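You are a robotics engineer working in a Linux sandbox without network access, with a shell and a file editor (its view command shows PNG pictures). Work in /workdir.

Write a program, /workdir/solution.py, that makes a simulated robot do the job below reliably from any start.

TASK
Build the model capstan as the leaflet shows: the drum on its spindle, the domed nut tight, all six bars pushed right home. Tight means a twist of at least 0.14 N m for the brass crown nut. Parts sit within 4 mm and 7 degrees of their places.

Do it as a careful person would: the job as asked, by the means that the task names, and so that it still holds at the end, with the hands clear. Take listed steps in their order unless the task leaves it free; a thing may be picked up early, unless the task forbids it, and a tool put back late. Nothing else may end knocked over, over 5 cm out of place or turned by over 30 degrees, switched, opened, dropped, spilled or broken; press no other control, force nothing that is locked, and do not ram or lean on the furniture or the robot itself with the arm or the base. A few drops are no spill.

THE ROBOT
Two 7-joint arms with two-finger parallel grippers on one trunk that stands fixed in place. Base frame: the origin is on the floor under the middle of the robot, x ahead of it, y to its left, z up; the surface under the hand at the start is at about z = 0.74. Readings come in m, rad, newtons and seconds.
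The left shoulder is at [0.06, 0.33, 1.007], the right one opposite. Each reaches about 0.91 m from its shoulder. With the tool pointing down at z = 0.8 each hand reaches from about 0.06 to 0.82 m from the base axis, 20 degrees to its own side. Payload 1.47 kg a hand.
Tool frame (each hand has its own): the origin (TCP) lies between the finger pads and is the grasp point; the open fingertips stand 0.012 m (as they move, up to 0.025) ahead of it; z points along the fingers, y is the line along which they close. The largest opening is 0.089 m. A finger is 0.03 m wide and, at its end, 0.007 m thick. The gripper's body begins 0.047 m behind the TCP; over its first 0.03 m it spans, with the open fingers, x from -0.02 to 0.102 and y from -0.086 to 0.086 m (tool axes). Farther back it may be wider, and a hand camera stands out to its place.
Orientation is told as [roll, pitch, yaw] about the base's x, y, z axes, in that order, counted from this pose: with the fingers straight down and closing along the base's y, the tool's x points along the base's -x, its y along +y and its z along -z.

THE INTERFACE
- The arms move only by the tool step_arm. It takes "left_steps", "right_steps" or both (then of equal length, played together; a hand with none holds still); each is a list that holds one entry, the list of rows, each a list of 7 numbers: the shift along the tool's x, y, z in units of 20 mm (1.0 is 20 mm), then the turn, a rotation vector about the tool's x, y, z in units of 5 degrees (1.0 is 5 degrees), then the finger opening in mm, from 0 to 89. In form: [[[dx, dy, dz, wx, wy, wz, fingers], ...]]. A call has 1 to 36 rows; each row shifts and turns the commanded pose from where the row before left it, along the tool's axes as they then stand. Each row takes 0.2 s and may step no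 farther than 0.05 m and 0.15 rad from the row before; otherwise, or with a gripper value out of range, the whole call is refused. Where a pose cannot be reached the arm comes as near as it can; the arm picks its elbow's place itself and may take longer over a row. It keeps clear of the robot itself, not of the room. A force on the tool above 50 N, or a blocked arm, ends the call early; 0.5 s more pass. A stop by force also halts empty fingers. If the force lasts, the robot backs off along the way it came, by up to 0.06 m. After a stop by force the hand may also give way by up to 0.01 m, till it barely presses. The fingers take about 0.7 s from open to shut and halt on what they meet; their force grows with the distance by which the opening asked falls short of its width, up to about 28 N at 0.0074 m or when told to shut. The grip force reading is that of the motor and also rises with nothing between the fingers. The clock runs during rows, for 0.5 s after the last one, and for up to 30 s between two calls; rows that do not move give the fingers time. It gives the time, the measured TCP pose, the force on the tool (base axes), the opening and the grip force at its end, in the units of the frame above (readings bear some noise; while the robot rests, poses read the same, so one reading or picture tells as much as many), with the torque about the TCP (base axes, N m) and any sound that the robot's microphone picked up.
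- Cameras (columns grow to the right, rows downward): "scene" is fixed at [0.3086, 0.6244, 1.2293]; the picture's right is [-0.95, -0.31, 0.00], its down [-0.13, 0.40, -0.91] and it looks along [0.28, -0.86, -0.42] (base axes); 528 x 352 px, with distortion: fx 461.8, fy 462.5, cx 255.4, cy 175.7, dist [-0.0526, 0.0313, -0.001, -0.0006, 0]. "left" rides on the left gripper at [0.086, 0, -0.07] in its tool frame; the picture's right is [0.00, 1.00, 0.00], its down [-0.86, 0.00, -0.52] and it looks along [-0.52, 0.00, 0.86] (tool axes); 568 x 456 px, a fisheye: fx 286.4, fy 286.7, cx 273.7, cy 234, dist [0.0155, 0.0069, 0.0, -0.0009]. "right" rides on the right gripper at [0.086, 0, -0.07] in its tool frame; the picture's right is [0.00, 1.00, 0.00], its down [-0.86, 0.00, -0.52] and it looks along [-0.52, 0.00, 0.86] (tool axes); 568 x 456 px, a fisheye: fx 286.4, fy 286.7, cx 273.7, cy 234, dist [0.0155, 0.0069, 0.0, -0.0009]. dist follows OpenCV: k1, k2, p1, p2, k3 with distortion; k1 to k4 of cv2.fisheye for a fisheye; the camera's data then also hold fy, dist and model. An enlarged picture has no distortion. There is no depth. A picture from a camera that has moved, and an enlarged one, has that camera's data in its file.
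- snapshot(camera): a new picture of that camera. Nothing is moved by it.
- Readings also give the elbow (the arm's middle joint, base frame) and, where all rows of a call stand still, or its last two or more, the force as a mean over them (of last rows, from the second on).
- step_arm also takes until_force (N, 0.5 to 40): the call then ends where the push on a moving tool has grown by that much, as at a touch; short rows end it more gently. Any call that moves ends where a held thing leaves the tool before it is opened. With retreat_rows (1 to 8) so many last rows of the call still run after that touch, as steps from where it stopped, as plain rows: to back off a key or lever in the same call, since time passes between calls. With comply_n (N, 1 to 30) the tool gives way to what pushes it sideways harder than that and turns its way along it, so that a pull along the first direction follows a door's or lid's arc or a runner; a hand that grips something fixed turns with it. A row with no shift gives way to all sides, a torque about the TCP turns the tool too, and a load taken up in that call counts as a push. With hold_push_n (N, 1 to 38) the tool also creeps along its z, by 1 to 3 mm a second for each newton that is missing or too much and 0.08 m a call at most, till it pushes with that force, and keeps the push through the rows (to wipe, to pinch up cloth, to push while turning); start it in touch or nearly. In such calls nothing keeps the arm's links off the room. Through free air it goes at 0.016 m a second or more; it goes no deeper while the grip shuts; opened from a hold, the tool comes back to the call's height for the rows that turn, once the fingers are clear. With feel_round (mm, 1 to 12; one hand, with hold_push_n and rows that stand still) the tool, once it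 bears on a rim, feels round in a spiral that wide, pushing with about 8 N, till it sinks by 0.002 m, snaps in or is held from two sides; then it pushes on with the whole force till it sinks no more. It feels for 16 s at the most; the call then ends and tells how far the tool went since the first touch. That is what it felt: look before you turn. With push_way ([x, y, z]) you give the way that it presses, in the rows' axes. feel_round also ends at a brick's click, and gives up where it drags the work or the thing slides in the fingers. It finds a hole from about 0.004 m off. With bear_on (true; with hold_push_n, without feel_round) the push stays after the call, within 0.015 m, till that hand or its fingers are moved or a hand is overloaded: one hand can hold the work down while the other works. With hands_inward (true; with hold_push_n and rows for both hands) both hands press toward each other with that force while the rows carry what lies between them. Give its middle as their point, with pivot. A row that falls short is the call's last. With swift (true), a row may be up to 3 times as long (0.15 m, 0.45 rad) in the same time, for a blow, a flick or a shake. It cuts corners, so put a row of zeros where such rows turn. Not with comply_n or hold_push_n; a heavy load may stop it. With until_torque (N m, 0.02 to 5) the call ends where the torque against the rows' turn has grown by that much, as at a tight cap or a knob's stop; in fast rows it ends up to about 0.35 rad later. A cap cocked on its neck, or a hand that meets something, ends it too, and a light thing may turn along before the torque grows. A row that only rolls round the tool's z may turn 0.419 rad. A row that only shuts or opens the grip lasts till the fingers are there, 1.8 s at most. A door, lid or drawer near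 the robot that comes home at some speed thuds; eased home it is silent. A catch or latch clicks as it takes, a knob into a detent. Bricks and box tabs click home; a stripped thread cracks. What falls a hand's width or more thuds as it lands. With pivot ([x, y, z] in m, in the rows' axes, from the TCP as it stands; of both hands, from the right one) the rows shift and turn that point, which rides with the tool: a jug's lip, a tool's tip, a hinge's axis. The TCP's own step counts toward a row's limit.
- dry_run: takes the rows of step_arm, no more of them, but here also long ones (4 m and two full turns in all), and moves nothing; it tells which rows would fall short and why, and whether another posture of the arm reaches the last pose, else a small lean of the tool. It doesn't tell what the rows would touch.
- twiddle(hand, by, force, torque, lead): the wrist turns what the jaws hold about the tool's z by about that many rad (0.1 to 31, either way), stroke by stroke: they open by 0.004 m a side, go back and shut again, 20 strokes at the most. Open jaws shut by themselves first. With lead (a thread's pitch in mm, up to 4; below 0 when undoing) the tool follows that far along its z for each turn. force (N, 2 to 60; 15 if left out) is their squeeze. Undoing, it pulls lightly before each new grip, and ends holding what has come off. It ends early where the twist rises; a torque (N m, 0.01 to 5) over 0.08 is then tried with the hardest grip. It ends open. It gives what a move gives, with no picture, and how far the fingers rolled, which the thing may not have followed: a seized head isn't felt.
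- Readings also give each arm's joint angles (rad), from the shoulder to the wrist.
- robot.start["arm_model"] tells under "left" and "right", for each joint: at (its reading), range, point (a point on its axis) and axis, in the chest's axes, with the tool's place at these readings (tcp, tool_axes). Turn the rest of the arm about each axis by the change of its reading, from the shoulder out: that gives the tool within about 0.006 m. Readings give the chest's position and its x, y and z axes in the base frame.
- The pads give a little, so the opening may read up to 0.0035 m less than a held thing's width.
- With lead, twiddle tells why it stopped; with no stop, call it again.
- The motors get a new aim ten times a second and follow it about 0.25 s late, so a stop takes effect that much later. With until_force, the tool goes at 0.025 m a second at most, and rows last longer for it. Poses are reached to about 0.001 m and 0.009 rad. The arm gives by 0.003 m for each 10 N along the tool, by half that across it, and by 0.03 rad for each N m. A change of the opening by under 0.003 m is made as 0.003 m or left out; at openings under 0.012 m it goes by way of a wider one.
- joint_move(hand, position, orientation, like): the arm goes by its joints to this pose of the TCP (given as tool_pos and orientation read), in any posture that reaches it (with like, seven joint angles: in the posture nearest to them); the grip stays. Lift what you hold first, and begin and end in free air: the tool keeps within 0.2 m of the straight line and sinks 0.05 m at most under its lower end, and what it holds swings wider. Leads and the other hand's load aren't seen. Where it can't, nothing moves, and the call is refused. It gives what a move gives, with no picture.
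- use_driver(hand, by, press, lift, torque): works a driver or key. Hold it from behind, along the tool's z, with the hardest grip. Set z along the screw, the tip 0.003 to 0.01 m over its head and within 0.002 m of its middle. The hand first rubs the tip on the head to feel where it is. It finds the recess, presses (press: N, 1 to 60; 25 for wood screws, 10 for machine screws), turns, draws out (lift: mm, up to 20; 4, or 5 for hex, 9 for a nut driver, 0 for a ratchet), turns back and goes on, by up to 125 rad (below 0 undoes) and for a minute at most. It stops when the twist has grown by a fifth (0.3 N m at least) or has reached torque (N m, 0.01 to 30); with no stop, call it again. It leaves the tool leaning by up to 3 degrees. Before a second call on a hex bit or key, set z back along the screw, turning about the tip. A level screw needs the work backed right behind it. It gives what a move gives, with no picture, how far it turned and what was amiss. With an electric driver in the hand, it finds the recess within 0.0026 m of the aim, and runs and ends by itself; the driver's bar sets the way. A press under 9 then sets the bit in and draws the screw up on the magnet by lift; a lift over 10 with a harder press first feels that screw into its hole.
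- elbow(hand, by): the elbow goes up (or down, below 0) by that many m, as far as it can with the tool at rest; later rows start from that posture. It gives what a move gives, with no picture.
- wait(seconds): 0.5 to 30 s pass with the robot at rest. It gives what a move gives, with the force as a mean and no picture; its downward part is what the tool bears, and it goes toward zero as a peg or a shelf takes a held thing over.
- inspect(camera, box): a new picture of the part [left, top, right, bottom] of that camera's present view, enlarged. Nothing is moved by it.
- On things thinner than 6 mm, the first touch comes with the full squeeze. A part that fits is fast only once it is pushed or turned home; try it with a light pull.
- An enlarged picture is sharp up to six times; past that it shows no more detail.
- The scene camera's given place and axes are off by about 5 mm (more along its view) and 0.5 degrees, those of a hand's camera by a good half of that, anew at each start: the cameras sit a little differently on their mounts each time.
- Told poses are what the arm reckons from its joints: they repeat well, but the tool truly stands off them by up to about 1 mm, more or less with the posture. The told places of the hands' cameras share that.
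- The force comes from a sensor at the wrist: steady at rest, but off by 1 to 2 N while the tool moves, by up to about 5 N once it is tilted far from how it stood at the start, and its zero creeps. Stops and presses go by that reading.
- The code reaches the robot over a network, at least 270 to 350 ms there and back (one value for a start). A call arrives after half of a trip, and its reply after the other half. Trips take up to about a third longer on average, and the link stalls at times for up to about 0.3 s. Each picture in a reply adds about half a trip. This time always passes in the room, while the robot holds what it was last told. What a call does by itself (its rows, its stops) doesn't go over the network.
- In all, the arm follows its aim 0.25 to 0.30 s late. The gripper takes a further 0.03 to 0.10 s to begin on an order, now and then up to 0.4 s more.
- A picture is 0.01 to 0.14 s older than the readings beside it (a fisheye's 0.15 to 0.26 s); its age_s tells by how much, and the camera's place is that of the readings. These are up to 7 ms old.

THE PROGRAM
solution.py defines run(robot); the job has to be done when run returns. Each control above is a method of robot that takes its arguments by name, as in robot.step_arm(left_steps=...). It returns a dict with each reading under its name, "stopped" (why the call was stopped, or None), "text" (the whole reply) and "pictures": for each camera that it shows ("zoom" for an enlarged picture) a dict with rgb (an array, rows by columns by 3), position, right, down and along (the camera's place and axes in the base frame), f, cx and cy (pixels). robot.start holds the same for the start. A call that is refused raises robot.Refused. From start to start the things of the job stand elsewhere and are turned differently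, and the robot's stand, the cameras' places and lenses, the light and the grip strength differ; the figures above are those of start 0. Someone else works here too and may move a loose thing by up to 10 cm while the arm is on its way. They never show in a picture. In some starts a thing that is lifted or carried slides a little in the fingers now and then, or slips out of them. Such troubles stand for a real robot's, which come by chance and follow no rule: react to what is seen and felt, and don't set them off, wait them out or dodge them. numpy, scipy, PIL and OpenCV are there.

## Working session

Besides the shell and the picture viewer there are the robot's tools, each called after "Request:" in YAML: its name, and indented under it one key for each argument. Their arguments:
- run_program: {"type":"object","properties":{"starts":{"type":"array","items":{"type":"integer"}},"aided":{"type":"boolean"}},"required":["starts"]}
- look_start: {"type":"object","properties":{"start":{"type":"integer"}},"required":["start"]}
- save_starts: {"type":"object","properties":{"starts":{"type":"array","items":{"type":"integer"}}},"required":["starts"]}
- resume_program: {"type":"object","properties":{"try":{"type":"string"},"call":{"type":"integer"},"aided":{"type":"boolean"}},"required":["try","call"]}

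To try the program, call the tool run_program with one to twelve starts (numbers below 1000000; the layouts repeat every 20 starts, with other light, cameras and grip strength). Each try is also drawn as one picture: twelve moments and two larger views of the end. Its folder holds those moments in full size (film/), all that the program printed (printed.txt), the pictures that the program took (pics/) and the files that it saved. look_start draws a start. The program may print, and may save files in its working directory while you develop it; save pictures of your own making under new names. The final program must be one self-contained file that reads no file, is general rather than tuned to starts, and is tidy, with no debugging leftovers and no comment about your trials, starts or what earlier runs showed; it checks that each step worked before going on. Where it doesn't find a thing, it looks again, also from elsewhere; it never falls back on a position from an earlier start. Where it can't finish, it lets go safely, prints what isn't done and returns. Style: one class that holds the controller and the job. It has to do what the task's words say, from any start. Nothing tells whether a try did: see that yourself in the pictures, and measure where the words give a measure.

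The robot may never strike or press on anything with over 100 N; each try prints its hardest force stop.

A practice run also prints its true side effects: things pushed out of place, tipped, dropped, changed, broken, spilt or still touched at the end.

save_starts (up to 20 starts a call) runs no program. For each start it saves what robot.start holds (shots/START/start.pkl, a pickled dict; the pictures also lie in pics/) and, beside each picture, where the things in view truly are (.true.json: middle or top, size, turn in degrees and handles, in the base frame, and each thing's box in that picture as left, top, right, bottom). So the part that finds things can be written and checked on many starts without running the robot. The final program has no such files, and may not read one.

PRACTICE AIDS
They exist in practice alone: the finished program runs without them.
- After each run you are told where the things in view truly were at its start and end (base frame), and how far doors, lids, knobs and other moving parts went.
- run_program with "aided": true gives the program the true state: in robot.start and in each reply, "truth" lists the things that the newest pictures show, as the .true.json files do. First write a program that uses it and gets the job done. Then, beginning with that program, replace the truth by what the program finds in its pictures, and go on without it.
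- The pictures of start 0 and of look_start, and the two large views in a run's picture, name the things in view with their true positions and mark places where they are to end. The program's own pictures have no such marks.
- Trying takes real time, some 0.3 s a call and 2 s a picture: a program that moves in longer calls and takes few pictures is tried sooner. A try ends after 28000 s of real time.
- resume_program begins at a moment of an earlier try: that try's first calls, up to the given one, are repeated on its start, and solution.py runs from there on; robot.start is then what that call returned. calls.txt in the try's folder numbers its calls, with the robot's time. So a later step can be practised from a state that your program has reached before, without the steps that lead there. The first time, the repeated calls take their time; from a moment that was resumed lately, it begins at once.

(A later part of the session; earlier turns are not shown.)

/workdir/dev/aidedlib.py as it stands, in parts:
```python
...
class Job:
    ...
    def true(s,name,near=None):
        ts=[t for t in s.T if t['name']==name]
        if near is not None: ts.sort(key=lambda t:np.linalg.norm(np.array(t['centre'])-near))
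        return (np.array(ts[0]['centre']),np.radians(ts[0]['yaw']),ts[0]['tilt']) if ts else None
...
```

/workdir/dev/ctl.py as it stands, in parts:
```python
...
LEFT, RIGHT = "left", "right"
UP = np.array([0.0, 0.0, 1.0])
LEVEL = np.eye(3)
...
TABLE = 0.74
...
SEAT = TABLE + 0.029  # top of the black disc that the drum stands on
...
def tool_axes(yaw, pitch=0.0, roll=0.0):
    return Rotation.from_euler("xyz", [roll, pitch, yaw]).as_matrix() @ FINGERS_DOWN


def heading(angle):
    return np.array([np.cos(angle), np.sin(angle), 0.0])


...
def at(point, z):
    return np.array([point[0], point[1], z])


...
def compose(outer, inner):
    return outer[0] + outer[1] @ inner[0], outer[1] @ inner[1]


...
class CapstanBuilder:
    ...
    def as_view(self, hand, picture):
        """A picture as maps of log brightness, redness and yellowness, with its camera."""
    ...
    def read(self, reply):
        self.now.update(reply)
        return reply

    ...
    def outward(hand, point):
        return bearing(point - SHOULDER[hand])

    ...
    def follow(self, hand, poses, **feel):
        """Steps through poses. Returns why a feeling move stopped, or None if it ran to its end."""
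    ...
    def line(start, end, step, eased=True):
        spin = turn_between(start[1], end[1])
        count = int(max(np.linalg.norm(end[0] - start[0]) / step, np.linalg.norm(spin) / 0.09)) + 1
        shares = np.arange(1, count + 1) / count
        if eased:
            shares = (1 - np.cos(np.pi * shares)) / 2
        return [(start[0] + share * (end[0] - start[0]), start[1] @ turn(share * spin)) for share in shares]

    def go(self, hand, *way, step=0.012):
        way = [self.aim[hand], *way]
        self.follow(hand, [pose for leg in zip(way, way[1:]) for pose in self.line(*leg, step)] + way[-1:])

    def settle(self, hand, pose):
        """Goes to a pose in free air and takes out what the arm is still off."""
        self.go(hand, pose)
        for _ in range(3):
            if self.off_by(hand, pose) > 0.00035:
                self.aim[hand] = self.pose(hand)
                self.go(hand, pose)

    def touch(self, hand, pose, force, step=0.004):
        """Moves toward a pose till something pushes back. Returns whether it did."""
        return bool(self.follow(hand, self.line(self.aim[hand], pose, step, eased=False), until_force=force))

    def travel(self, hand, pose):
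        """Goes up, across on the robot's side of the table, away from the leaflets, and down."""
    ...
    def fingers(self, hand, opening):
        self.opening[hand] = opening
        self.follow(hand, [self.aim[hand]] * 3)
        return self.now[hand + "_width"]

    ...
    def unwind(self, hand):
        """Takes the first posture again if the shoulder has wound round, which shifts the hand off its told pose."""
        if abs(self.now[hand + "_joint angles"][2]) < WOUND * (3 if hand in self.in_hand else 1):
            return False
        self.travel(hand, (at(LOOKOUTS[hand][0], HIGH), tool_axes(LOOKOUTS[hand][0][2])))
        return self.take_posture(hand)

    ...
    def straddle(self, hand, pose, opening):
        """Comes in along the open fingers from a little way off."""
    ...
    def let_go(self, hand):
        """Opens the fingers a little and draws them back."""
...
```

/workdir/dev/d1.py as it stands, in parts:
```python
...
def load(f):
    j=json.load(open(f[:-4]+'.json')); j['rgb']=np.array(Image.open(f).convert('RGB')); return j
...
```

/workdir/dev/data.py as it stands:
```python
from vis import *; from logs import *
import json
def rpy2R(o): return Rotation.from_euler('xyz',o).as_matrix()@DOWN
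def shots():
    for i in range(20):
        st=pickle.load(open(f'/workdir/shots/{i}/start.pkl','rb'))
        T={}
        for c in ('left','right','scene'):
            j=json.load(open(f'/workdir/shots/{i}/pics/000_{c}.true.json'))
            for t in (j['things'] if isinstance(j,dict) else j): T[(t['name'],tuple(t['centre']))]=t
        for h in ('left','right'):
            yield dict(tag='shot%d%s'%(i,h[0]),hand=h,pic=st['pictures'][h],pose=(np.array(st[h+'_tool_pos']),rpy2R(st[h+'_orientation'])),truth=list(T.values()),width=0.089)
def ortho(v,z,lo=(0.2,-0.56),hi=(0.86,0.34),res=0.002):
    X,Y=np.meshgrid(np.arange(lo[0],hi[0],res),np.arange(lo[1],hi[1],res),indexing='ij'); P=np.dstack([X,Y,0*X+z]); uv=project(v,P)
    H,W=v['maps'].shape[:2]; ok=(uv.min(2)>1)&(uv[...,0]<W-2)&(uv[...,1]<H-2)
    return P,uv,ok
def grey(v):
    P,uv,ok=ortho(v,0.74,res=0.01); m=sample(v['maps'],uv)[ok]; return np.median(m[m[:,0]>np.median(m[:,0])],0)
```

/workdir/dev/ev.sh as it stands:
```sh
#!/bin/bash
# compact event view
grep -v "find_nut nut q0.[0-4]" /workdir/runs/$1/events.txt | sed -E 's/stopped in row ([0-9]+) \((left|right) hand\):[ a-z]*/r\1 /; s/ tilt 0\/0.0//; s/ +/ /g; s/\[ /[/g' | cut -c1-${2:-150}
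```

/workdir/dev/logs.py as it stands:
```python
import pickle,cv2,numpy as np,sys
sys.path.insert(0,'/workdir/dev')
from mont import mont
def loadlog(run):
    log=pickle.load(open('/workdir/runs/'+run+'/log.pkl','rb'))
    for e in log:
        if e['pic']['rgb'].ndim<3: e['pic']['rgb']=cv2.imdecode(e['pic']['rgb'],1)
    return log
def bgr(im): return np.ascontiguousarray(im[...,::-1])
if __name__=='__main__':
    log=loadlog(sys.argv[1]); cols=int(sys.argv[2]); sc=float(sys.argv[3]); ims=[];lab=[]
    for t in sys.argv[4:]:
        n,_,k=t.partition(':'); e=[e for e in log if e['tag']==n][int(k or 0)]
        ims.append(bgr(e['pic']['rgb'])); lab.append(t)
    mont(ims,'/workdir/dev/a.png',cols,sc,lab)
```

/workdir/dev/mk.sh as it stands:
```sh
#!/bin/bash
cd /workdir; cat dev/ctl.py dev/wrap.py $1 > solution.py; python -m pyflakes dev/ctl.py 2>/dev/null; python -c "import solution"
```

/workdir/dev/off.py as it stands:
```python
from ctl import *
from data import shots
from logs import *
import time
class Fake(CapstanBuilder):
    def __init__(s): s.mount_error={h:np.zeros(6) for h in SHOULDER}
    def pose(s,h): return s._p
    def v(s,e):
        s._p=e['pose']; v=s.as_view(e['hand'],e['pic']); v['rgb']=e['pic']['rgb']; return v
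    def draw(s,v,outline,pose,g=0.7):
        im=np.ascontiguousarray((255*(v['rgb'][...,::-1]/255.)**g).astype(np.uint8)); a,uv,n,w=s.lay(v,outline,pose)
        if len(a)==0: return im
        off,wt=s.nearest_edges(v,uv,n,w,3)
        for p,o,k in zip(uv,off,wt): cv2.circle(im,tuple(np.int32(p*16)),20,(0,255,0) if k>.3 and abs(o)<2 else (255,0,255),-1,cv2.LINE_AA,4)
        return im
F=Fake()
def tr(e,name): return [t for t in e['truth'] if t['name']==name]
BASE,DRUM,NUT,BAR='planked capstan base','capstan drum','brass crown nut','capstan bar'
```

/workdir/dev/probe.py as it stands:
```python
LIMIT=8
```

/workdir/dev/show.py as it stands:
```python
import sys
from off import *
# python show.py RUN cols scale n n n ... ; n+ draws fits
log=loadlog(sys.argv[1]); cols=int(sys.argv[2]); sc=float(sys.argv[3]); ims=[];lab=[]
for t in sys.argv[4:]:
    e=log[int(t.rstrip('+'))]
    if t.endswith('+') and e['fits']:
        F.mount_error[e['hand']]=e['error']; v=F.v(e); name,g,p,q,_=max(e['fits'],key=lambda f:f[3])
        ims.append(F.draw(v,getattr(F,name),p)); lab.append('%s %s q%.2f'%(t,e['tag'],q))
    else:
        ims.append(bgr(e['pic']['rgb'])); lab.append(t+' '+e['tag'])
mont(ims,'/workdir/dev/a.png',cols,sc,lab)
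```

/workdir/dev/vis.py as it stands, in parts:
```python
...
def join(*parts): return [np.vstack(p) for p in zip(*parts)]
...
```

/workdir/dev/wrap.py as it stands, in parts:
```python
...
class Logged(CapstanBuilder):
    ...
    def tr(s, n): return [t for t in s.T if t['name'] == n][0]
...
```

```bash
cd /workdir; grep -h "DROP brass" runs/*/events.txt | cut -c1-200; dev/ev.sh 051_start302 130 | sed -n 28,70p | grep -v "tilt 180.*-2[0-9][0-9]" | grep -v shine | head -30; python - <<'E'
import sys; sys.path.insert(0,'dev')
from off import *
L=loadlog('051_start302')
print([ (i,e['tag']) for i,e in enumerate(L) if e['tag'] in('close_up',)])
print([t for t in L[31]['truth'] if 'crown' in t['name']])
E
```

```text
 126.2 DROP brass crown nut from [0.39  0.014 0.88 ] (0.061 off axis) -> ([0.3, 0.049, 0.748], 'tilt', 180, 'moved 0.096 axis 0.154')
 111.0 DROP brass crown nut from [ 0.372 -0.211  0.875] (0.200 off axis) -> ([0.373, -0.211, 0.748], 'tilt', 0, 'moved 0.001 axis 0.199')
 146.5 DROP brass crown nut from [ 0.546 -0.115  0.876] (0.001 off axis) -> ([0.528, -0.115, 0.853], 'tilt', 0, 'moved 0.018 axis 0.019')
 112.8 DROP brass crown nut from [ 0.44  -0.14   0.881] (0.155 off axis) -> ([0.436, -0.085, 0.748], 'tilt', 0, 'moved 0.055 axis 0.168')
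 146.1 DROP brass crown nut from [ 0.576 -0.14   0.88 ] (0.019 off axis) -> ([0.464, -0.142, 0.748], 'tilt', 0, 'moved 0.112 axis 0.131')
 178.2 DROP brass crown nut from [ 0.463 -0.143  0.88 ] (0.132 off axis) -> ([0.463, -0.14, 0.748], 'tilt', 0, 'moved 0.003 axis 0.131')
 218.8 DROP brass crown nut from [ 0.46  -0.14   0.875] (0.135 off axis) -> ([0.463, -0.14, 0.748], 'tilt', 0, 'moved 0.003 axis 0.132')
 138.4 DROP brass crown nut from [ 0.678 -0.013  0.88 ] (0.007 off axis) -> ([0.584, -0.015, 0.748], 'tilt', 0, 'moved 0.094 axis 0.101')
 129.6 DROP brass crown nut from [ 0.483 -0.018  0.88 ] (0.119 off axis) -> ([0.491, -0.093, 0.748], 'tilt', 0, 'moved 0.075 axis 0.134')
 159.5 DROP brass crown nut from [ 0.492 -0.091  0.88 ] (0.132 off axis) -> ([0.491, -0.094, 0.748], 'tilt', 0, 'moved 0.004 axis 0.135')
 189.8 DROP brass crown nut from [ 0.492 -0.094  0.874] (0.134 off axis) -> ([0.493, -0.092, 0.748], 'tilt', 0, 'moved 0.002 axis 0.132')
 220.8 DROP brass crown nut from [ 0.495 -0.084  0.88 ] (0.126 off axis) -> ([0.495, -0.088, 0.748], 'tilt', 0, 'moved 0.004 axis 0.128')
 137.1 DROP brass crown nut from [ 0.563 -0.053  0.875] (0.132 off axis) -> ([0.568, -0.053, 0.748], 'tilt', 0, 'moved 0.005 axis 0.128')
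 175.3 DROP brass crown nut from [ 0.689 -0.026  0.879] (0.004 off axis) -> ([0.638, -0.026, 0.773], 'tilt', 0, 'moved 0.051 axis 0.055')
 108.1 > go r6 ; the commanded pose is now the measured one [0.339, 0.3592, 1.0] [0.0, 0.3, 0.1]
 108.1 PROBLEM the part slipped out of the fingers ['mount_nut', 'place_nut', 'sight_base', 'travel', 'go', 'follow'] [0.4725, 0.0
 115.7 #26 sight_base capstan q0.86 [0.6384 -0.0255 0.7691] err [0.3 1.6 -0.1] 
 115.7 #27 nut_height dome q0.00 [0.6384 -0.0255 0.849 ] err [98.7 -171.7 -109.3] tilt 180/0.0 
 115.7 #29 find_nut nut q0.64 [0.6224 0.3163 0.7391] err [-242.7 -196.6 0.5] tilt 180/0.0 
 115.7 #30 find_nut nut q0.62 [0.6853 0.3162 0.7388] err [-235.1 -259.1 0.7] tilt 180/0.0 
 115.7 #31 find_nut nut q0.75 [0.4504 0.0569 0.7405] err [-5.6 4.9 -0.5] tilt 180/0.0 
 124.0 #33 find_nut nut q0.64 [0.6846 0.3081 0.742 ] err [-255.3 -229.4 -0.8] tilt 180/0.0 
 131.4 #41 find_nut nut q0.69 [0.624 0.3139 0.7393] err [-261.3 -168.9 1.5] tilt 180/0.0 
 131.4 #42 find_nut nut q0.78 [0.4549 0.0564 0.7408] err [-4.4 1. -0.8] tilt 180/0.0 
 145.3 #50 find_nut nut q0.56 [0.6849 0.3132 0.7396] err [-174.1 -300.5 0.4] tilt 180/0.0 
 145.3 #51 find_nut nut q0.71 [0.6221 0.3138 0.7396] err [-194.8 -241.3 0.4] tilt 180/0.0 
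 153.3 PROBLEM the crown nut is not in sight ['mount_nut', 'place_nut', 'find'] [0.4206, -0.4199, 0.9999] [0.004, 0.002, 1.201] [-
 163.1 #58 sight_base capstan q0.87 [0.6381 -0.025 0.7691] err [-0.2 1.8 -0.1] 
 163.1 #59 nut_height dome q0.00 [0.6381 -0.025 0.849 ] err [97. -172.4 -108.9] tilt 180/0.0 
 163.1 #61 find_nut nut q0.61 [0.6219 0.3167 0.7392] err [-243.9 -195.3 2.3] tilt 180/0.0 
 163.1 #62 find_nut nut q0.61 [0.6849 0.3163 0.7389] err [-236.2 -257.8 2.8] tilt 180/0.0 
 163.1 #63 find_nut nut q0.76 [0.4504 0.057 0.7413] err [-5.6 5. -1.3] tilt 180/0.0 
 171.3 #67 find_nut nut q0.62 [0.6221 0.3069 0.7432] err [-254.4 -166.9 -3.1] tilt 180/0.0 
 171.3 #68 find_nut nut q0.62 [0.6841 0.3072 0.7426] err [-254.4 -228.9 -2.2] tilt 180/0.0 
 178.5 #72 find_nut nut q0.71 [0.6238 0.3141 0.7391] err [-261.5 -168.7 0.9] tilt 180/0.0 
 178.5 #73 find_nut nut q0.70 [0.455 0.0568 0.7398] err [-4.8 1. 0.2] tilt 180/0.0 
 192.6 #81 find_nut nut q0.72 [0.622 0.3143 0.739 ] err [-195.3 -241.3 3.3] tilt 180/0.0 
 192.6 #82 find_nut nut q0.66 [0.6848 0.3142 0.7386] err [-175. -300.7 4. ] tilt 180/0.0 
 200.7 PROBLEM the crown nut is not in sight ['mount_nut', 'place_nut', 'find'] [0.4201, -0.4198, 1.0001] [-0.005, -0.003, 1.203] 
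 217.2 UNWOUND right [0.119, 0.784, 0.599, 1.19, -0.424, 1.29, 2.154]
 222.0 #89 sight_base capstan q0.88 [0.6383 -0.0251 0.7691] err [-0.1 1.7 -0.1] 
[(11, 'close_up'), (25, 'close_up'), (118, 'close_up'), (150, 'close_up'), (178, 'close_up'), (207, 'close_up'), (238, 'close_up')]
[{'name': 'brass crown nut', 'centre': [0.456, 0.052, 0.748], 'size': [0.026, 0.026, 0.017], 'yaw': 77.0, 'tilt': 180, 'foot_top_z': [0.74, 0.757]}]
```

```bash
cd /workdir/dev; python show.py 051_start302 3 0.62 28 31 42 118 150 207 29 30 41
```

```text
(no output)
```

View /workdir/dev/a.png

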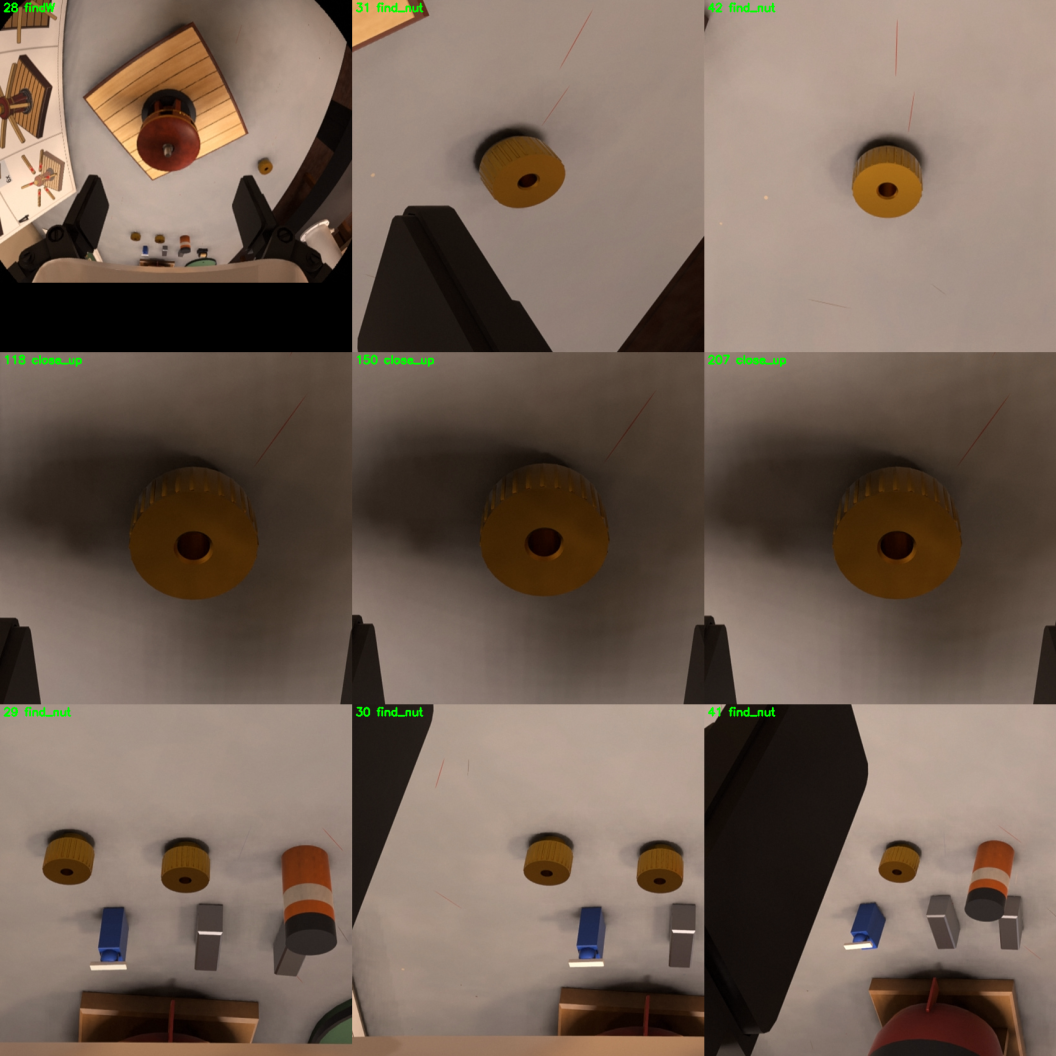

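```bash
cd /workdir; python - <<'E'
import json,glob
for f in glob.glob('shots/2/pics/*left*.true.json'):
    d=json.load(open(f)); d=d if isinstance(d,list) else d.get('things',d)
    for t in d:
        if 'nut' in t['name']: print(t)
E
cat > dev/roll.py <<'E'

class Roller(Logged):
    def nut(s):
        r = s.read(s.robot.snapshot(camera=RIGHT)); s.as_view(RIGHT, r['pictures'][RIGHT]); return s.tr('brass crown nut')
    def build(s):
        for ask, dz, n in TRIALS:
            t = s.nut(); c = at(t['centre'], TABLE); print('at', t['centre'], t['tilt'])
            if t['tilt'] < 170: break
            yaw = s.outward(RIGHT, c) + 1.2
            g = c + (0.0245 + TIP) * UP, tool_axes(yaw)
            s.opening[RIGHT] = 45; s.travel(RIGHT, compose(g, (-0.03 * UP, LEVEL))); s.straddle(RIGHT, g, 45)
            s.go(RIGHT, (g[0] + 0.002 * UP, g[1]))
            print('w', s.fingers(RIGHT, ask), s.now['right_grip_force'])
            s.go(RIGHT, g)
            for k in range(1, n + 1):
                s.go(RIGHT, (g[0] - 0.008 * k * heading(yaw) - dz * k * UP, g[1]), step=0.002)
                t = s.nut(); print(k, t['centre'], t['tilt'], s.now['right_force'], s.now['right_width'], round(s.now['right_tool_pos'][2], 4))
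            s.fingers(RIGHT, 45); s.let_go(RIGHT); t = s.nut(); print('end', t['centre'], t['tilt'])
def run(robot):
    j = Roller(robot)
    try: j.build()
    finally:
        pickle.dump(j.log, open('log.pkl', 'wb')); open('events.txt', 'w').write('\n'.join(j.events) + '\n')
E
cp dev/roll.py dev/probe.py; echo "TIP=0.007; TRIALS=[(23,0.0007,5),(0,0.0007,5)]" >> dev/probe.py; dev/mk.sh dev/probe.py
```

```text
{'name': 'brass crown nut', 'centre': [0.474, 0.059, 0.748], 'size': [0.026, 0.026, 0.017], 'yaw': 148.0, 'tilt': 0, 'foot_top_z': [0.74, 0.757], 'box': [215, 162, 239, 185]}
{'name': 'brass thumb nut', 'centre': [0.623, 0.31, 0.748], 'size': [0.025, 0.025, 0.016], 'yaw': 90.0, 'tilt': 0, 'foot_top_z': [0.74, 0.756], 'box': [392, 264, 411, 278]}
{'name': 'brass thumb nut', 'centre': [0.685, 0.31, 0.748], 'size': [0.025, 0.025, 0.016], 'yaw': 90.0, 'tilt': 0, 'foot_top_z': [0.74, 0.756]}
```

Request:
resume_program:
  try: "051_start302"
  call: 59
  aided: true

```text
start 302: the program crashed; ended at 116 s after 4 calls; force stops 0; side effects: none; picture: runs/052_start302/film.png
truly, at the start (base frame, m): planked capstan base middle [0.64, -0.025, 0.798], turned -141.0 degrees; capstan drum middle [0.672, 0.155, 0.778], turned -60.0 degrees; capstan bar middle [0.52, -0.299, 0.757], turned -73.0 degrees; capstan bar middle [0.561, -0.288, 0.757], turned -78.0 degrees; capstan bar middle [0.601, -0.277, 0.757], turned -74.0 degrees; capstan bar middle [0.642, -0.265, 0.757], turned -72.0 degrees; capstan bar middle [0.682, -0.254, 0.757], turned -77.0 degrees; capstan bar middle [0.723, -0.243, 0.757], turned -75.0 degrees; brass crown nut middle [0.474, 0.059, 0.748], turned 148.0 degrees; safety goggles middle [0.2, -0.65, 0.987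], turned 180.0 degrees; bar rest middle [0.621, -0.271, 0.746], turned -75.0 degrees
truly, at the end (base frame, m): planked capstan base middle [0.64, -0.025, 0.798], turned -141.0 degrees; capstan drum middle [0.639, -0.025, 0.807], turned -78.0 degrees; capstan bar middle [0.52, -0.299, 0.757], turned -73.0 degrees; capstan bar middle [0.561, -0.288, 0.757], turned -78.0 degrees; brass crown nut middle [0.456, 0.052, 0.748], turned 77.0 degrees; orange funnel middle [0.558, 0.31, 0.761], turned -90.0 degrees; towing winch middle [0.491, 0.385, 0.753], turned -96.0 degrees; brass thumb nut middle [0.623, 0.31, 0.748], turned 90.0 degrees; ballast bar middle [0.553, 0.385, 0.748], turned -93.0 degrees; brass thumb nut middle [0.685, 0.31, 0.748], turned 90.0 degrees; ballast bar middle [0.603, 0.385, 0.748], turned -87.0 degrees; bar rest middle [0.621, -0.271, 0.746], turned -75.0 degrees; green tugboat deck middle [0.461, 0.612, 0.754], turned -90.0 degrees; blue rudder servo middle [0.658, 0.385, 0.754], turned -80.0 degrees; open tugboat hull middle [0.618, 0.611, 0.788], turned -90.0 degrees; capstan leaflet middle [0.897, -0.047, 0.873], turned -93.0 degrees
at [0.456, 0.052, 0.748] 180
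Traceback (most recent call last):
  File "solution.py", line 1290, in run
    try: j.build()
         ~~~~~~~^^
  File "solution.py", line 1280, in build
    s.opening[RIGHT] = 45; s.travel(RIGHT, compose(g, (-0.03 * UP, LEVEL))); s.straddle(RIGHT, g, 45)
                                                                             ~~~~~~~~~~^^^^^^^^^^^^^^
  File "solution.py", line 1239, in straddle
    s.ev('straddle', pose[0].round(3), 'swing %.2f' % s.swing(hand, pose), 'room %.1f' % (1000 * s.room(pose, opening))); super().straddle(hand, pose, opening)
                                                                                                 ~~~~~~^^^^^^^^^^^^^^^
  File "solution.py", line 786, in room
    out, z = np.linalg.norm((points - self.axis)[:, :2], axis=1), points[:, 2]
                             ~~~~~~~^~~~~~~~~~~
TypeError: unsupported operand type(s) for -: 'float' and 'NoneType'
```

```bash
cd /workdir; sed -i 's/^    def build(s):$/    def build(s):\n        s.axis = np.array([0.64, -0.025, SEAT]); s.planks = np.radians(39)/' dev/roll.py; cp dev/roll.py dev/probe.py; echo "TIP=0.007; TRIALS=[(23,0.0007,5),(0,0.0007,5)]" >> dev/probe.py; dev/mk.sh dev/probe.py
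```

```text
(no output)
```

Request:
resume_program:
  try: "051_start302"
  call: 59
  aided: true

```text
start 302: the program crashed; ended at 133 s after 15 calls; force stops 0; side effects: cs nut is still touched; picture: runs/053_start302/film.png
truly, at the start (base frame, m): planked capstan base middle [0.64, -0.025, 0.798], turned -141.0 degrees; capstan drum middle [0.672, 0.155, 0.778], turned -60.0 degrees; capstan bar middle [0.52, -0.299, 0.757], turned -73.0 degrees; capstan bar middle [0.561, -0.288, 0.757], turned -78.0 degrees; capstan bar middle [0.601, -0.277, 0.757], turned -74.0 degrees; capstan bar middle [0.642, -0.265, 0.757], turned -72.0 degrees; capstan bar middle [0.682, -0.254, 0.757], turned -77.0 degrees; capstan bar middle [0.723, -0.243, 0.757], turned -75.0 degrees; brass crown nut middle [0.474, 0.059, 0.748], turned 148.0 degrees; safety goggles middle [0.2, -0.65, 0.987], turned 180.0 degrees; bar rest middle [0.621, -0.271, 0.746], turned -75.0 degrees
truly, at the end (base frame, m): planked capstan base middle [0.64, -0.025, 0.798], turned -141.0 degrees; capstan drum middle [0.639, -0.025, 0.807], turned -78.0 degrees; capstan bar middle [0.52, -0.299, 0.757], turned -73.0 degrees; capstan bar middle [0.561, -0.288, 0.757], turned -78.0 degrees; brass crown nut middle [0.462, 0.04, 0.749], turned 78.0 degrees; orange funnel middle [0.558, 0.31, 0.761], turned -90.0 degrees; towing winch middle [0.491, 0.385, 0.753], turned -96.0 degrees; brass thumb nut middle [0.623, 0.31, 0.748], turned 90.0 degrees; ballast bar middle [0.553, 0.385, 0.748], turned -93.0 degrees; bar rest middle [0.621, -0.271, 0.746], turned -75.0 degrees; brass thumb nut middle [0.685, 0.31, 0.748], turned 90.0 degrees; ballast bar middle [0.603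, 0.385, 0.748], turned -87.0 degrees; green tugboat deck middle [0.461, 0.612, 0.754], turned -90.0 degrees; blue rudder servo middle [0.658, 0.385, 0.754], turned -80.0 degrees; capstan leaflet middle [0.897, -0.047, 0.873], turned -93.0 degrees; open tugboat hull middle [0.618, 0.611, 0.788], turned -90.0 degrees
at [0.456, 0.052, 0.748] 180
w 0.0257 10.6
1 [0.459, 0.047, 0.749] 179 [-0.7, 1.6, 3.8] 0.0257 0.7735
Traceback (most recent call last):
  File "solution.py", line 1291, in run
    try: j.build()
         ~~~~~~~^^
  File "solution.py", line 1286, in build
    s.go(RIGHT, (g[0] - 0.008 * k * heading(yaw) - dz * k * UP, g[1]), step=0.002)
    ~~~~^^^^^^^^^^^^^^^^^^^^^^^^^^^^^^^^^^^^^^^^^^^^^^^^^^^^^^^^^^^^^^^^^^^^^^^^^^
  File "solution.py", line 709, in go
    self.follow(hand, [pose for leg in zip(way, way[1:]) for pose in self.line(*leg, step)] + way[-1:])
    ~~~~~~~~~~~^^^^^^^^^^^^^^^^^^^^^^^^^^^^^^^^^^^^^^^^^^^^^^^^^^^^^^^^^^^^^^^^^^^^^^^^^^^^^^^^^^^^^^^^
  File "solution.py", line 695, in follow
    raise RuntimeError(reply["stopped"] or f"the {hand} hand did not get where it was sent")
RuntimeError: the right hand did not get where it was sent
```

```bash
cd /workdir; tail -5 runs/053_start302/events.txt | cut -c1-300; cat runs/053_start302/calls.txt | tail -16; ls runs/053_start302 runs/053_start302/pics; cd dev; python show.py 053_start302 2 0.9 2 3
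```

```text
 116.0 straddle [0.456 0.052 0.772] swing 1.20 room 53.5
59 111.6 s step_arm
60 111.9 s snapshot
61 112.4 s snapshot
62 112.9 s snapshot
63 116.0 s step_arm
64 117.3 s step_arm
65 118.5 s step_arm
66 119.8 s step_arm
67 121.1 s step_arm
68 123.7 s step_arm
69 124.9 s step_arm
70 126.6 s step_arm
71 127.9 s step_arm
72 130.0 s step_arm
73 130.3 s snapshot
74 132.6 s step_arm
runs/053_start302:
calls.txt
events.txt
film
film.png
log.pkl
pics
printed.txt
solution.py

runs/053_start302/pics:
077_left.json
077_left.png
078_right.json
078_right.png
079_right.json
079_right.png
092_right.json
092_right.png
```

View /workdir/dev/a.png

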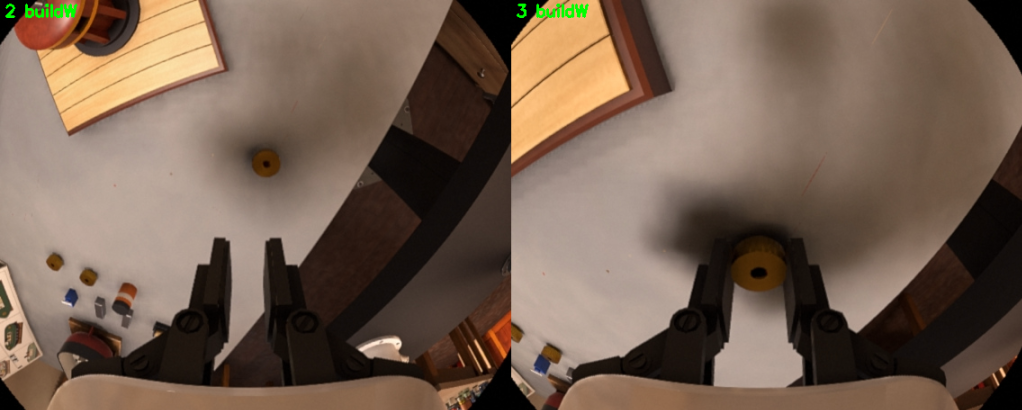

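```bash
cd /workdir; python - <<'E'
s=open('dev/roll.py').read()
i=s.index("            s.go(RIGHT, (g[0] + 0.002"); j=s.index("            s.fingers(RIGHT, 45); s.let_go")
s=s[:i]+'''            print('w', s.fingers(RIGHT, ask), s.now['right_grip_force'], s.now['right_force'], round(s.now['right_tool_pos'][2], 4))
            for k in range(1, n + 1):
                p, a = s.aim[RIGHT]; d = -0.012 * heading(yaw) * (1 if TRIALS.index((ask, dz, n)) % 2 else -1)
                s.follow(RIGHT, [(p, a)] * 2 + s.line((p, a), (p + d, a), 0.002), hold_push_n=dz)
                t = s.nut(); print(k, t['centre'], t['tilt'], s.now['right_force'], s.now['right_width'], round(s.now['right_tool_pos'][2], 4))
'''+s[j:]
open('dev/roll.py','w').write(s)
E
cp dev/roll.py dev/probe.py; echo "TIP=0.008; TRIALS=[(24.5,5,3),(24.5,9,3),(23,12,3),(23,20,3)]" >> dev/probe.py; dev/mk.sh dev/probe.py
```

```text
(no output)
```

Request:
resume_program:
  try: "051_start302"
  call: 59
  aided: true

```text
start 302: the program crashed; ended at 168 s after 35 calls; force stops 0; side effects: none; picture: runs/054_start302/film.png
truly, at the start (base frame, m): planked capstan base middle [0.64, -0.025, 0.798], turned -141.0 degrees; capstan drum middle [0.672, 0.155, 0.778], turned -60.0 degrees; capstan bar middle [0.52, -0.299, 0.757], turned -73.0 degrees; capstan bar middle [0.561, -0.288, 0.757], turned -78.0 degrees; capstan bar middle [0.601, -0.277, 0.757], turned -74.0 degrees; capstan bar middle [0.642, -0.265, 0.757], turned -72.0 degrees; capstan bar middle [0.682, -0.254, 0.757], turned -77.0 degrees; capstan bar middle [0.723, -0.243, 0.757], turned -75.0 degrees; brass crown nut middle [0.474, 0.059, 0.748], turned 148.0 degrees; safety goggles middle [0.2, -0.65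, 0.987], turned 180.0 degrees; bar rest middle [0.621, -0.271, 0.746], turned -75.0 degrees
truly, at the end (base frame, m): planked capstan base middle [0.64, -0.025, 0.798], turned -141.0 degrees; capstan drum middle [0.639, -0.025, 0.807], turned -78.0 degrees; capstan bar middle [0.52, -0.299, 0.757], turned -73.0 degrees; capstan bar middle [0.561, -0.288, 0.757], turned -78.0 degrees; capstan bar middle [0.601, -0.277, 0.757], turned -74.0 degrees; capstan bar middle [0.642, -0.265, 0.757], turned -72.0 degrees; capstan bar middle [0.682, -0.254, 0.757], turned -77.0 degrees; capstan bar middle [0.723, -0.243, 0.757], turned -75.0 degrees; brass crown nut middle [0.457, 0.058, 0.748], turned 80.0 degrees; towing winch middle [0.491, 0.385, 0.753], turned -96.0 degrees; orange funnel middle [0.558, 0.31, 0.761], turned -90.0 degrees; ballast bar middle [0.553, 0.385, 0.748], turned -93.0 degrees; brass thumb nut middle [0.623, 0.31, 0.748], turned 90.0 degrees; ballast bar middle [0.603, 0.385, 0.748], turned -87.0 degrees; brass thumb nut middle [0.685, 0.31, 0.748], turned 90.0 degrees; green tugboat deck middle [0.461, 0.612, 0.754], turned -90.0 degrees
at [0.456, 0.052, 0.748] 180
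w 0.0257 4.5 [-0.3, 0.1, -0.1] 0.772
1 [0.453, 0.063, 0.748] 180 [0.3, -1.9, 5.4] 0.0257 0.77
2 [0.448, 0.073, 0.748] 180 [0.3, -2.0, 5.0] 0.0257 0.7698
3 [0.443, 0.085, 0.748] 180 [0.3, -1.8, 4.7] 0.0257 0.77
end [0.443, 0.085, 0.748] 180
at [0.443, 0.085, 0.748] 180
w 0.0257 3.5 [-0.2, 0.1, -0.4] 0.7727
1 [0.448, 0.076, 0.749] 180 [0.6, 1.1, 2.0] 0.0257 0.767
2 [0.452, 0.07, 0.749] 180 [-3.1, 4.6, 8.4] 0.0257 0.7656
3 [0.457, 0.059, 0.749] 180 [-2.6, 4.8, 7.6] 0.0257 0.7656
Traceback (most recent call last):
  File "solution.py", line 1290, in run
    try: j.build()
         ~~~~~~~^^
  File "solution.py", line 1287, in build
    s.fingers(RIGHT, 45); s.let_go(RIGHT); t = s.nut(); print('end', t['centre'], t['tilt'])
                          ~~~~~~~~^^^^^^^
  File "solution.py", line 877, in let_go
    self.go(hand, (place, axes), self.reachable(hand, (at(place, max(place[2], CLEAR)), axes)))
    ~~~~~~~^^^^^^^^^^^^^^^^^^^^^^^^^^^^^^^^^^^^^^^^^^^^^^^^^^^^^^^^^^^^^^^^^^^^^^^^^^^^^^^^^^^^
  File "solution.py", line 709, in go
    self.follow(hand, [pose for leg in zip(way, way[1:]) for pose in self.line(*leg, step)] + way[-1:])
    ~~~~~~~~~~~^^^^^^^^^^^^^^^^^^^^^^^^^^^^^^^^^^^^^^^^^^^^^^^^^^^^^^^^^^^^^^^^^^^^^^^^^^^^^^^^^^^^^^^^
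  File "solution.py", line 695, in follow
    raise RuntimeError(reply["stopped"] or f"the {hand} hand did not get where it was sent")
RuntimeError: the right hand did not get where it was sent
```

```bash
cd /workdir; cat > dev/roll.py <<'E'

class Roller(Logged):
    def nut(s):
        r = s.read(s.robot.snapshot(camera=RIGHT)); s.as_view(RIGHT, r['pictures'][RIGHT]); return s.tr('brass crown nut')
    def build(s):
        s.axis = np.array([0.64, -0.025, SEAT]); s.planks = np.radians(39)
        s.unwind(RIGHT)
        for up, down in TRIALS:
            t = s.nut(); c = np.array(t['centre']); print('at', t['centre'], t['tilt'], t['size'])
            if t['tilt'] < 10: break
            yaw = s.outward(RIGHT, c) + SWING; c = at(c, TABLE + 0.013)
            def hand(p, z=0):
                a = tool_axes(yaw, p); return compose((c + z * UP, a), ((0.004, 0, -0.0185), LEVEL))
            s.opening[RIGHT] = 45
            if s.aim[RIGHT][0][2] > 0.85: s.travel(RIGHT, hand(0, 0.06))
            s.go(RIGHT, hand(up, 0.04)); s.settle(RIGHT, hand(up, 0.02)); print(s.touch(RIGHT, hand(up), 6), s.now['right_joint angles'])
            print('w', s.fingers(RIGHT, 0), s.now['right_force'], s.now['right_tool_pos'])
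            s.go(RIGHT, hand(up, 0.02), hand(down, 0.02)); print(s.touch(RIGHT, hand(down, -0.004), 2, 0.001), s.now['right_joint angles'], s.now['right_tool_pos'])
            t = s.nut(); print('held', t['centre'], t['tilt'], t['foot_top_z'])
            s.fingers(RIGHT, 36); s.read(s.robot.wait(seconds=2)); t = s.nut(); print('free', t['centre'], t['tilt'], t['foot_top_z'])
            s.go(RIGHT, hand(down, 0.04), hand(0, 0.06))
        t = s.nut(); print('end', t['centre'], t['tilt'])
def run(robot):
    j = Roller(robot)
    try: j.build()
    finally:
        pickle.dump(j.log, open('log.pkl', 'wb')); open('events.txt', 'w').write('\n'.join(j.events) + '\n')
E
cp dev/roll.py dev/probe.py; echo "SWING=np.pi; TRIALS=[(1.05,-0.52),(1.1,-0.55),(1.2,-0.65)]" >> dev/probe.py; dev/mk.sh dev/probe.py
```

```text
(no output)
```

Request:
resume_program:
  try: "051_start302"
  call: 59
  aided: true

```text
start 302: the program ran to its end; ended at 186 s after 35 calls; force stops 0; side effects: none; picture: runs/055_start302/film.png
truly, at the start (base frame, m): planked capstan base middle [0.64, -0.025, 0.798], turned -141.0 degrees; capstan drum middle [0.672, 0.155, 0.778], turned -60.0 degrees; capstan bar middle [0.52, -0.299, 0.757], turned -73.0 degrees; capstan bar middle [0.561, -0.288, 0.757], turned -78.0 degrees; capstan bar middle [0.601, -0.277, 0.757], turned -74.0 degrees; capstan bar middle [0.642, -0.265, 0.757], turned -72.0 degrees; capstan bar middle [0.682, -0.254, 0.757], turned -77.0 degrees; capstan bar middle [0.723, -0.243, 0.757], turned -75.0 degrees; brass crown nut middle [0.474, 0.059, 0.748], turned 148.0 degrees; safety goggles middle [0.2, -0.65, 0.987], turned 180.0 degrees; bar rest middle [0.621, -0.271, 0.746],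 turned -75.0 degrees
truly, at the end (base frame, m): planked capstan base middle [0.64, -0.025, 0.798], turned -141.0 degrees; capstan drum middle [0.639, -0.025, 0.807], turned -78.0 degrees; capstan bar middle [0.52, -0.299, 0.757], turned -73.0 degrees; capstan bar middle [0.561, -0.288, 0.757], turned -78.0 degrees; capstan bar middle [0.601, -0.277, 0.757], turned -74.0 degrees; capstan bar middle [0.642, -0.265, 0.757], turned -72.0 degrees; capstan bar middle [0.682, -0.254, 0.757], turned -77.0 degrees; capstan bar middle [0.723, -0.243, 0.757], turned -75.0 degrees; brass crown nut middle [0.45, 0.047, 0.748], turned -174.0 degrees; orange funnel middle [0.558, 0.31, 0.761], turned -90.0 degrees; towing winch middle [0.491, 0.385, 0.753], turned -96.0 degrees; brass thumb nut middle [0.623, 0.31, 0.748], turned 90.0 degrees; ballast bar middle [0.553, 0.385, 0.748], turned -93.0 degrees; brass thumb nut middle [0.685, 0.31, 0.748], turned 90.0 degrees; ballast bar middle [0.603, 0.385, 0.748], turned -87.0 degrees; bar rest middle [0.621, -0.271, 0.746], turned -75.0 degrees
at [0.456, 0.052, 0.748] 180 [0.026, 0.026, 0.017]
False [1.211, 0.892, -0.466, 2.45, -0.059, -1.189, 0.398]
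w 0.0257 [1.3, -0.7, 0.4] [0.4458, 0.0416, 0.7663]
True [0.571, 1.075, 0.38, 0.998, -0.295, 1.639, 0.148] [0.4658, 0.0612, 0.7697]
held [0.453, 0.049, 0.754] 90 [0.736, 0.772]
free [0.454, 0.049, 0.753] 90 [0.735, 0.771]
at [0.454, 0.049, 0.753] 90 [0.026, 0.026, 0.017]
False [1.285, 0.965, -0.539, 2.447, -0.044, -1.26, 0.487]
w 0.0257 [1.7, -1.3, 0.7] [0.4427, 0.0392, 0.7655]
True [0.55, 1.122, 0.447, 0.939, -0.346, 1.705, 0.166] [0.4635, 0.0584, 0.7699]
held [0.454, 0.049, 0.755] 4 [0.746, 0.765]
free [0.45, 0.047, 0.748] 0 [0.74, 0.757]
at [0.45, 0.047, 0.748] 0 [0.026, 0.026, 0.017]
end [0.45, 0.047, 0.748] 0
```

```bash
cd /workdir/dev; cat off.py; python - <<'E'
import json,glob,numpy as np
for s in range(20):
    T={}
    for f in glob.glob('/workdir/shots/%d/pics/*.true.json'%s):
        d=json.load(open(f)); d=d if isinstance(d,list) else d.get('things',d)
        for t in d: T.setdefault(t['name'],set()).add(tuple(t['centre']))
    b=np.array(list(T['planked capstan base'])[0])[:2]; n=np.array(list(T.get('brass crown nut',[(9,9,9)]))[0])[:2]
    th=[np.array(x)[:2] for x in T.get('brass thumb nut',[(9,9,9)])]
    print(s,n,'nut-axis %.2f'%np.linalg.norm(n-b),'thumb-axis %.2f thumb-nut %.2f'%(min(np.linalg.norm(x-b) for x in th),min(np.linalg.norm(x-n) for x in th)),'d %.2f'%np.linalg.norm(b-(0.06,-0.33)))
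import pickle
a=pickle.load(open('/workdir/shots/0/start.pkl','rb'))['arm_model']['right']
print([j['range'] for j in a['joints']] if 'joints' in a else a)
E
```

```text
from ctl import *
from data import shots
from logs import *
import time
class Fake(CapstanBuilder):
    def __init__(s): s.mount_error={h:np.zeros(6) for h in SHOULDER}
    def pose(s,h): return s._p
    def v(s,e):
        s._p=e['pose']; v=s.as_view(e['hand'],e['pic']); v['rgb']=e['pic']['rgb']; return v
    def draw(s,v,outline,pose,g=0.7):
        im=np.ascontiguousarray((255*(v['rgb'][...,::-1]/255.)**g).astype(np.uint8)); a,uv,n,w=s.lay(v,outline,pose)
        if len(a)==0: return im
        off,wt=s.nearest_edges(v,uv,n,w,3)
        for p,o,k in zip(uv,off,wt): cv2.circle(im,tuple(np.int32(p*16)),20,(0,255,0) if k>.3 and abs(o)<2 else (255,0,255),-1,cv2.LINE_AA,4)
        return im
F=Fake()
def tr(e,name): return [t for t in e['truth'] if t['name']==name]
BASE,DRUM,NUT,BAR='planked capstan base','capstan drum','brass crown nut','capstan bar'
0 [ 0.504 -0.181] nut-axis 0.13 thumb-axis 0.32 thumb-nut 0.45 d 0.53
1 [ 0.487 -0.093] nut-axis 0.20 thumb-axis 0.36 thumb-nut 0.43 d 0.68
2 [0.474 0.059] nut-axis 0.19 thumb-axis 0.34 thumb-nut 0.29 d 0.66
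3 [ 0.385 -0.082] nut-axis 0.17 thumb-axis 0.34 thumb-nut 0.43 d 0.57
4 [ 0.435 -0.154] nut-axis 0.21 thumb-axis 12.37 thumb-nut 12.54 d 0.62
5 [ 0.295 -0.192] nut-axis 0.27 thumb-axis 0.29 thumb-nut 0.55 d 0.53
6 [ 0.445 -0.098] nut-axis 0.19 thumb-axis 0.34 thumb-nut 0.40 d 0.63
7 [ 0.42  -0.035] nut-axis 0.16 thumb-axis 0.32 thumb-nut 0.38 d 0.61
8 [ 0.423 -0.132] nut-axis 0.21 thumb-axis 0.33 thumb-nut 0.47 d 0.62
9 [ 0.564 -0.054] nut-axis 0.15 thumb-axis 12.25 thumb-nut 12.38 d 0.72
10 [ 0.301 -0.11 ] nut-axis 0.20 thumb-axis 12.40 thumb-nut 12.60 d 0.52
11 [ 0.372 -0.211] nut-axis 0.20 thumb-axis 12.43 thumb-nut 12.62 d 0.53
12 [ 0.436 -0.085] nut-axis 0.17 thumb-axis 0.35 thumb-nut 0.35 d 0.57
13 [ 0.493 -0.099] nut-axis 0.23 thumb-axis 0.32 thumb-nut 0.45 d 0.72
14 [ 0.389 -0.093] nut-axis 0.15 thumb-axis 0.37 thumb-nut 0.38 d 0.53
15 [ 0.349 -0.048] nut-axis 0.19 thumb-axis 12.38 thumb-nut 12.52 d 0.56
16 [0.414 0.048] nut-axis 0.27 thumb-axis 0.32 thumb-nut 0.23 d 0.62
17 [ 0.44  -0.096] nut-axis 0.22 thumb-axis 12.35 thumb-nut 12.49 d 0.64
18 [0.381 0.064] nut-axis 0.18 thumb-axis 0.32 thumb-nut 0.28 d 0.59
19 [0.449 0.03 ] nut-axis 0.29 thumb-axis 12.23 thumb-nut 12.39 d 0.75
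{'at': [-1.22435, -0.51382, 0.76847, 2.1389, 0.35483, 1.39871, 2.55289], 'range': [[-3.05433, 3.05433], [-2.02458, 2.05949], [-3.05433, 3.05433], [-0.05236, 3.15905], [-3.05433, 3.05433], [-1.65806, 3.10669], [-3.05433, 3.05433]], 'point': [[0.06, -0.33, 0.0], [0.06, -0.33, 0.0], [0.0111, -0.1945, 0.2552], [0.0566, -0.2131, 0.2737], [0.3627, -0.3846, 0.2869], [0.3627, -0.3846, 0.2869], [0.426, -0.4268, 0.1899]], 'axis': [[0.0, 0.0, 1.0], [0.9406, 0.3396, 0.0], [-0.1669, 0.4623, 0.8709], [0.4707, 0.8135, -0.3416], [0.8201, -0.5462, -0.1706], [0.5544, 0.8322, 0.0008], [0.0009, 0.0003, -1.0]], 'slides': [False, False, False, False, False, False, False], 'tcp': [0.4262, -0.4267, 0.0401], 'tool_axes': [[-1.0, -0.0011, -0.0009], [-0.0011, 1.0, 0.0003], [0.0009, 0.0003, -1.0]]}
```

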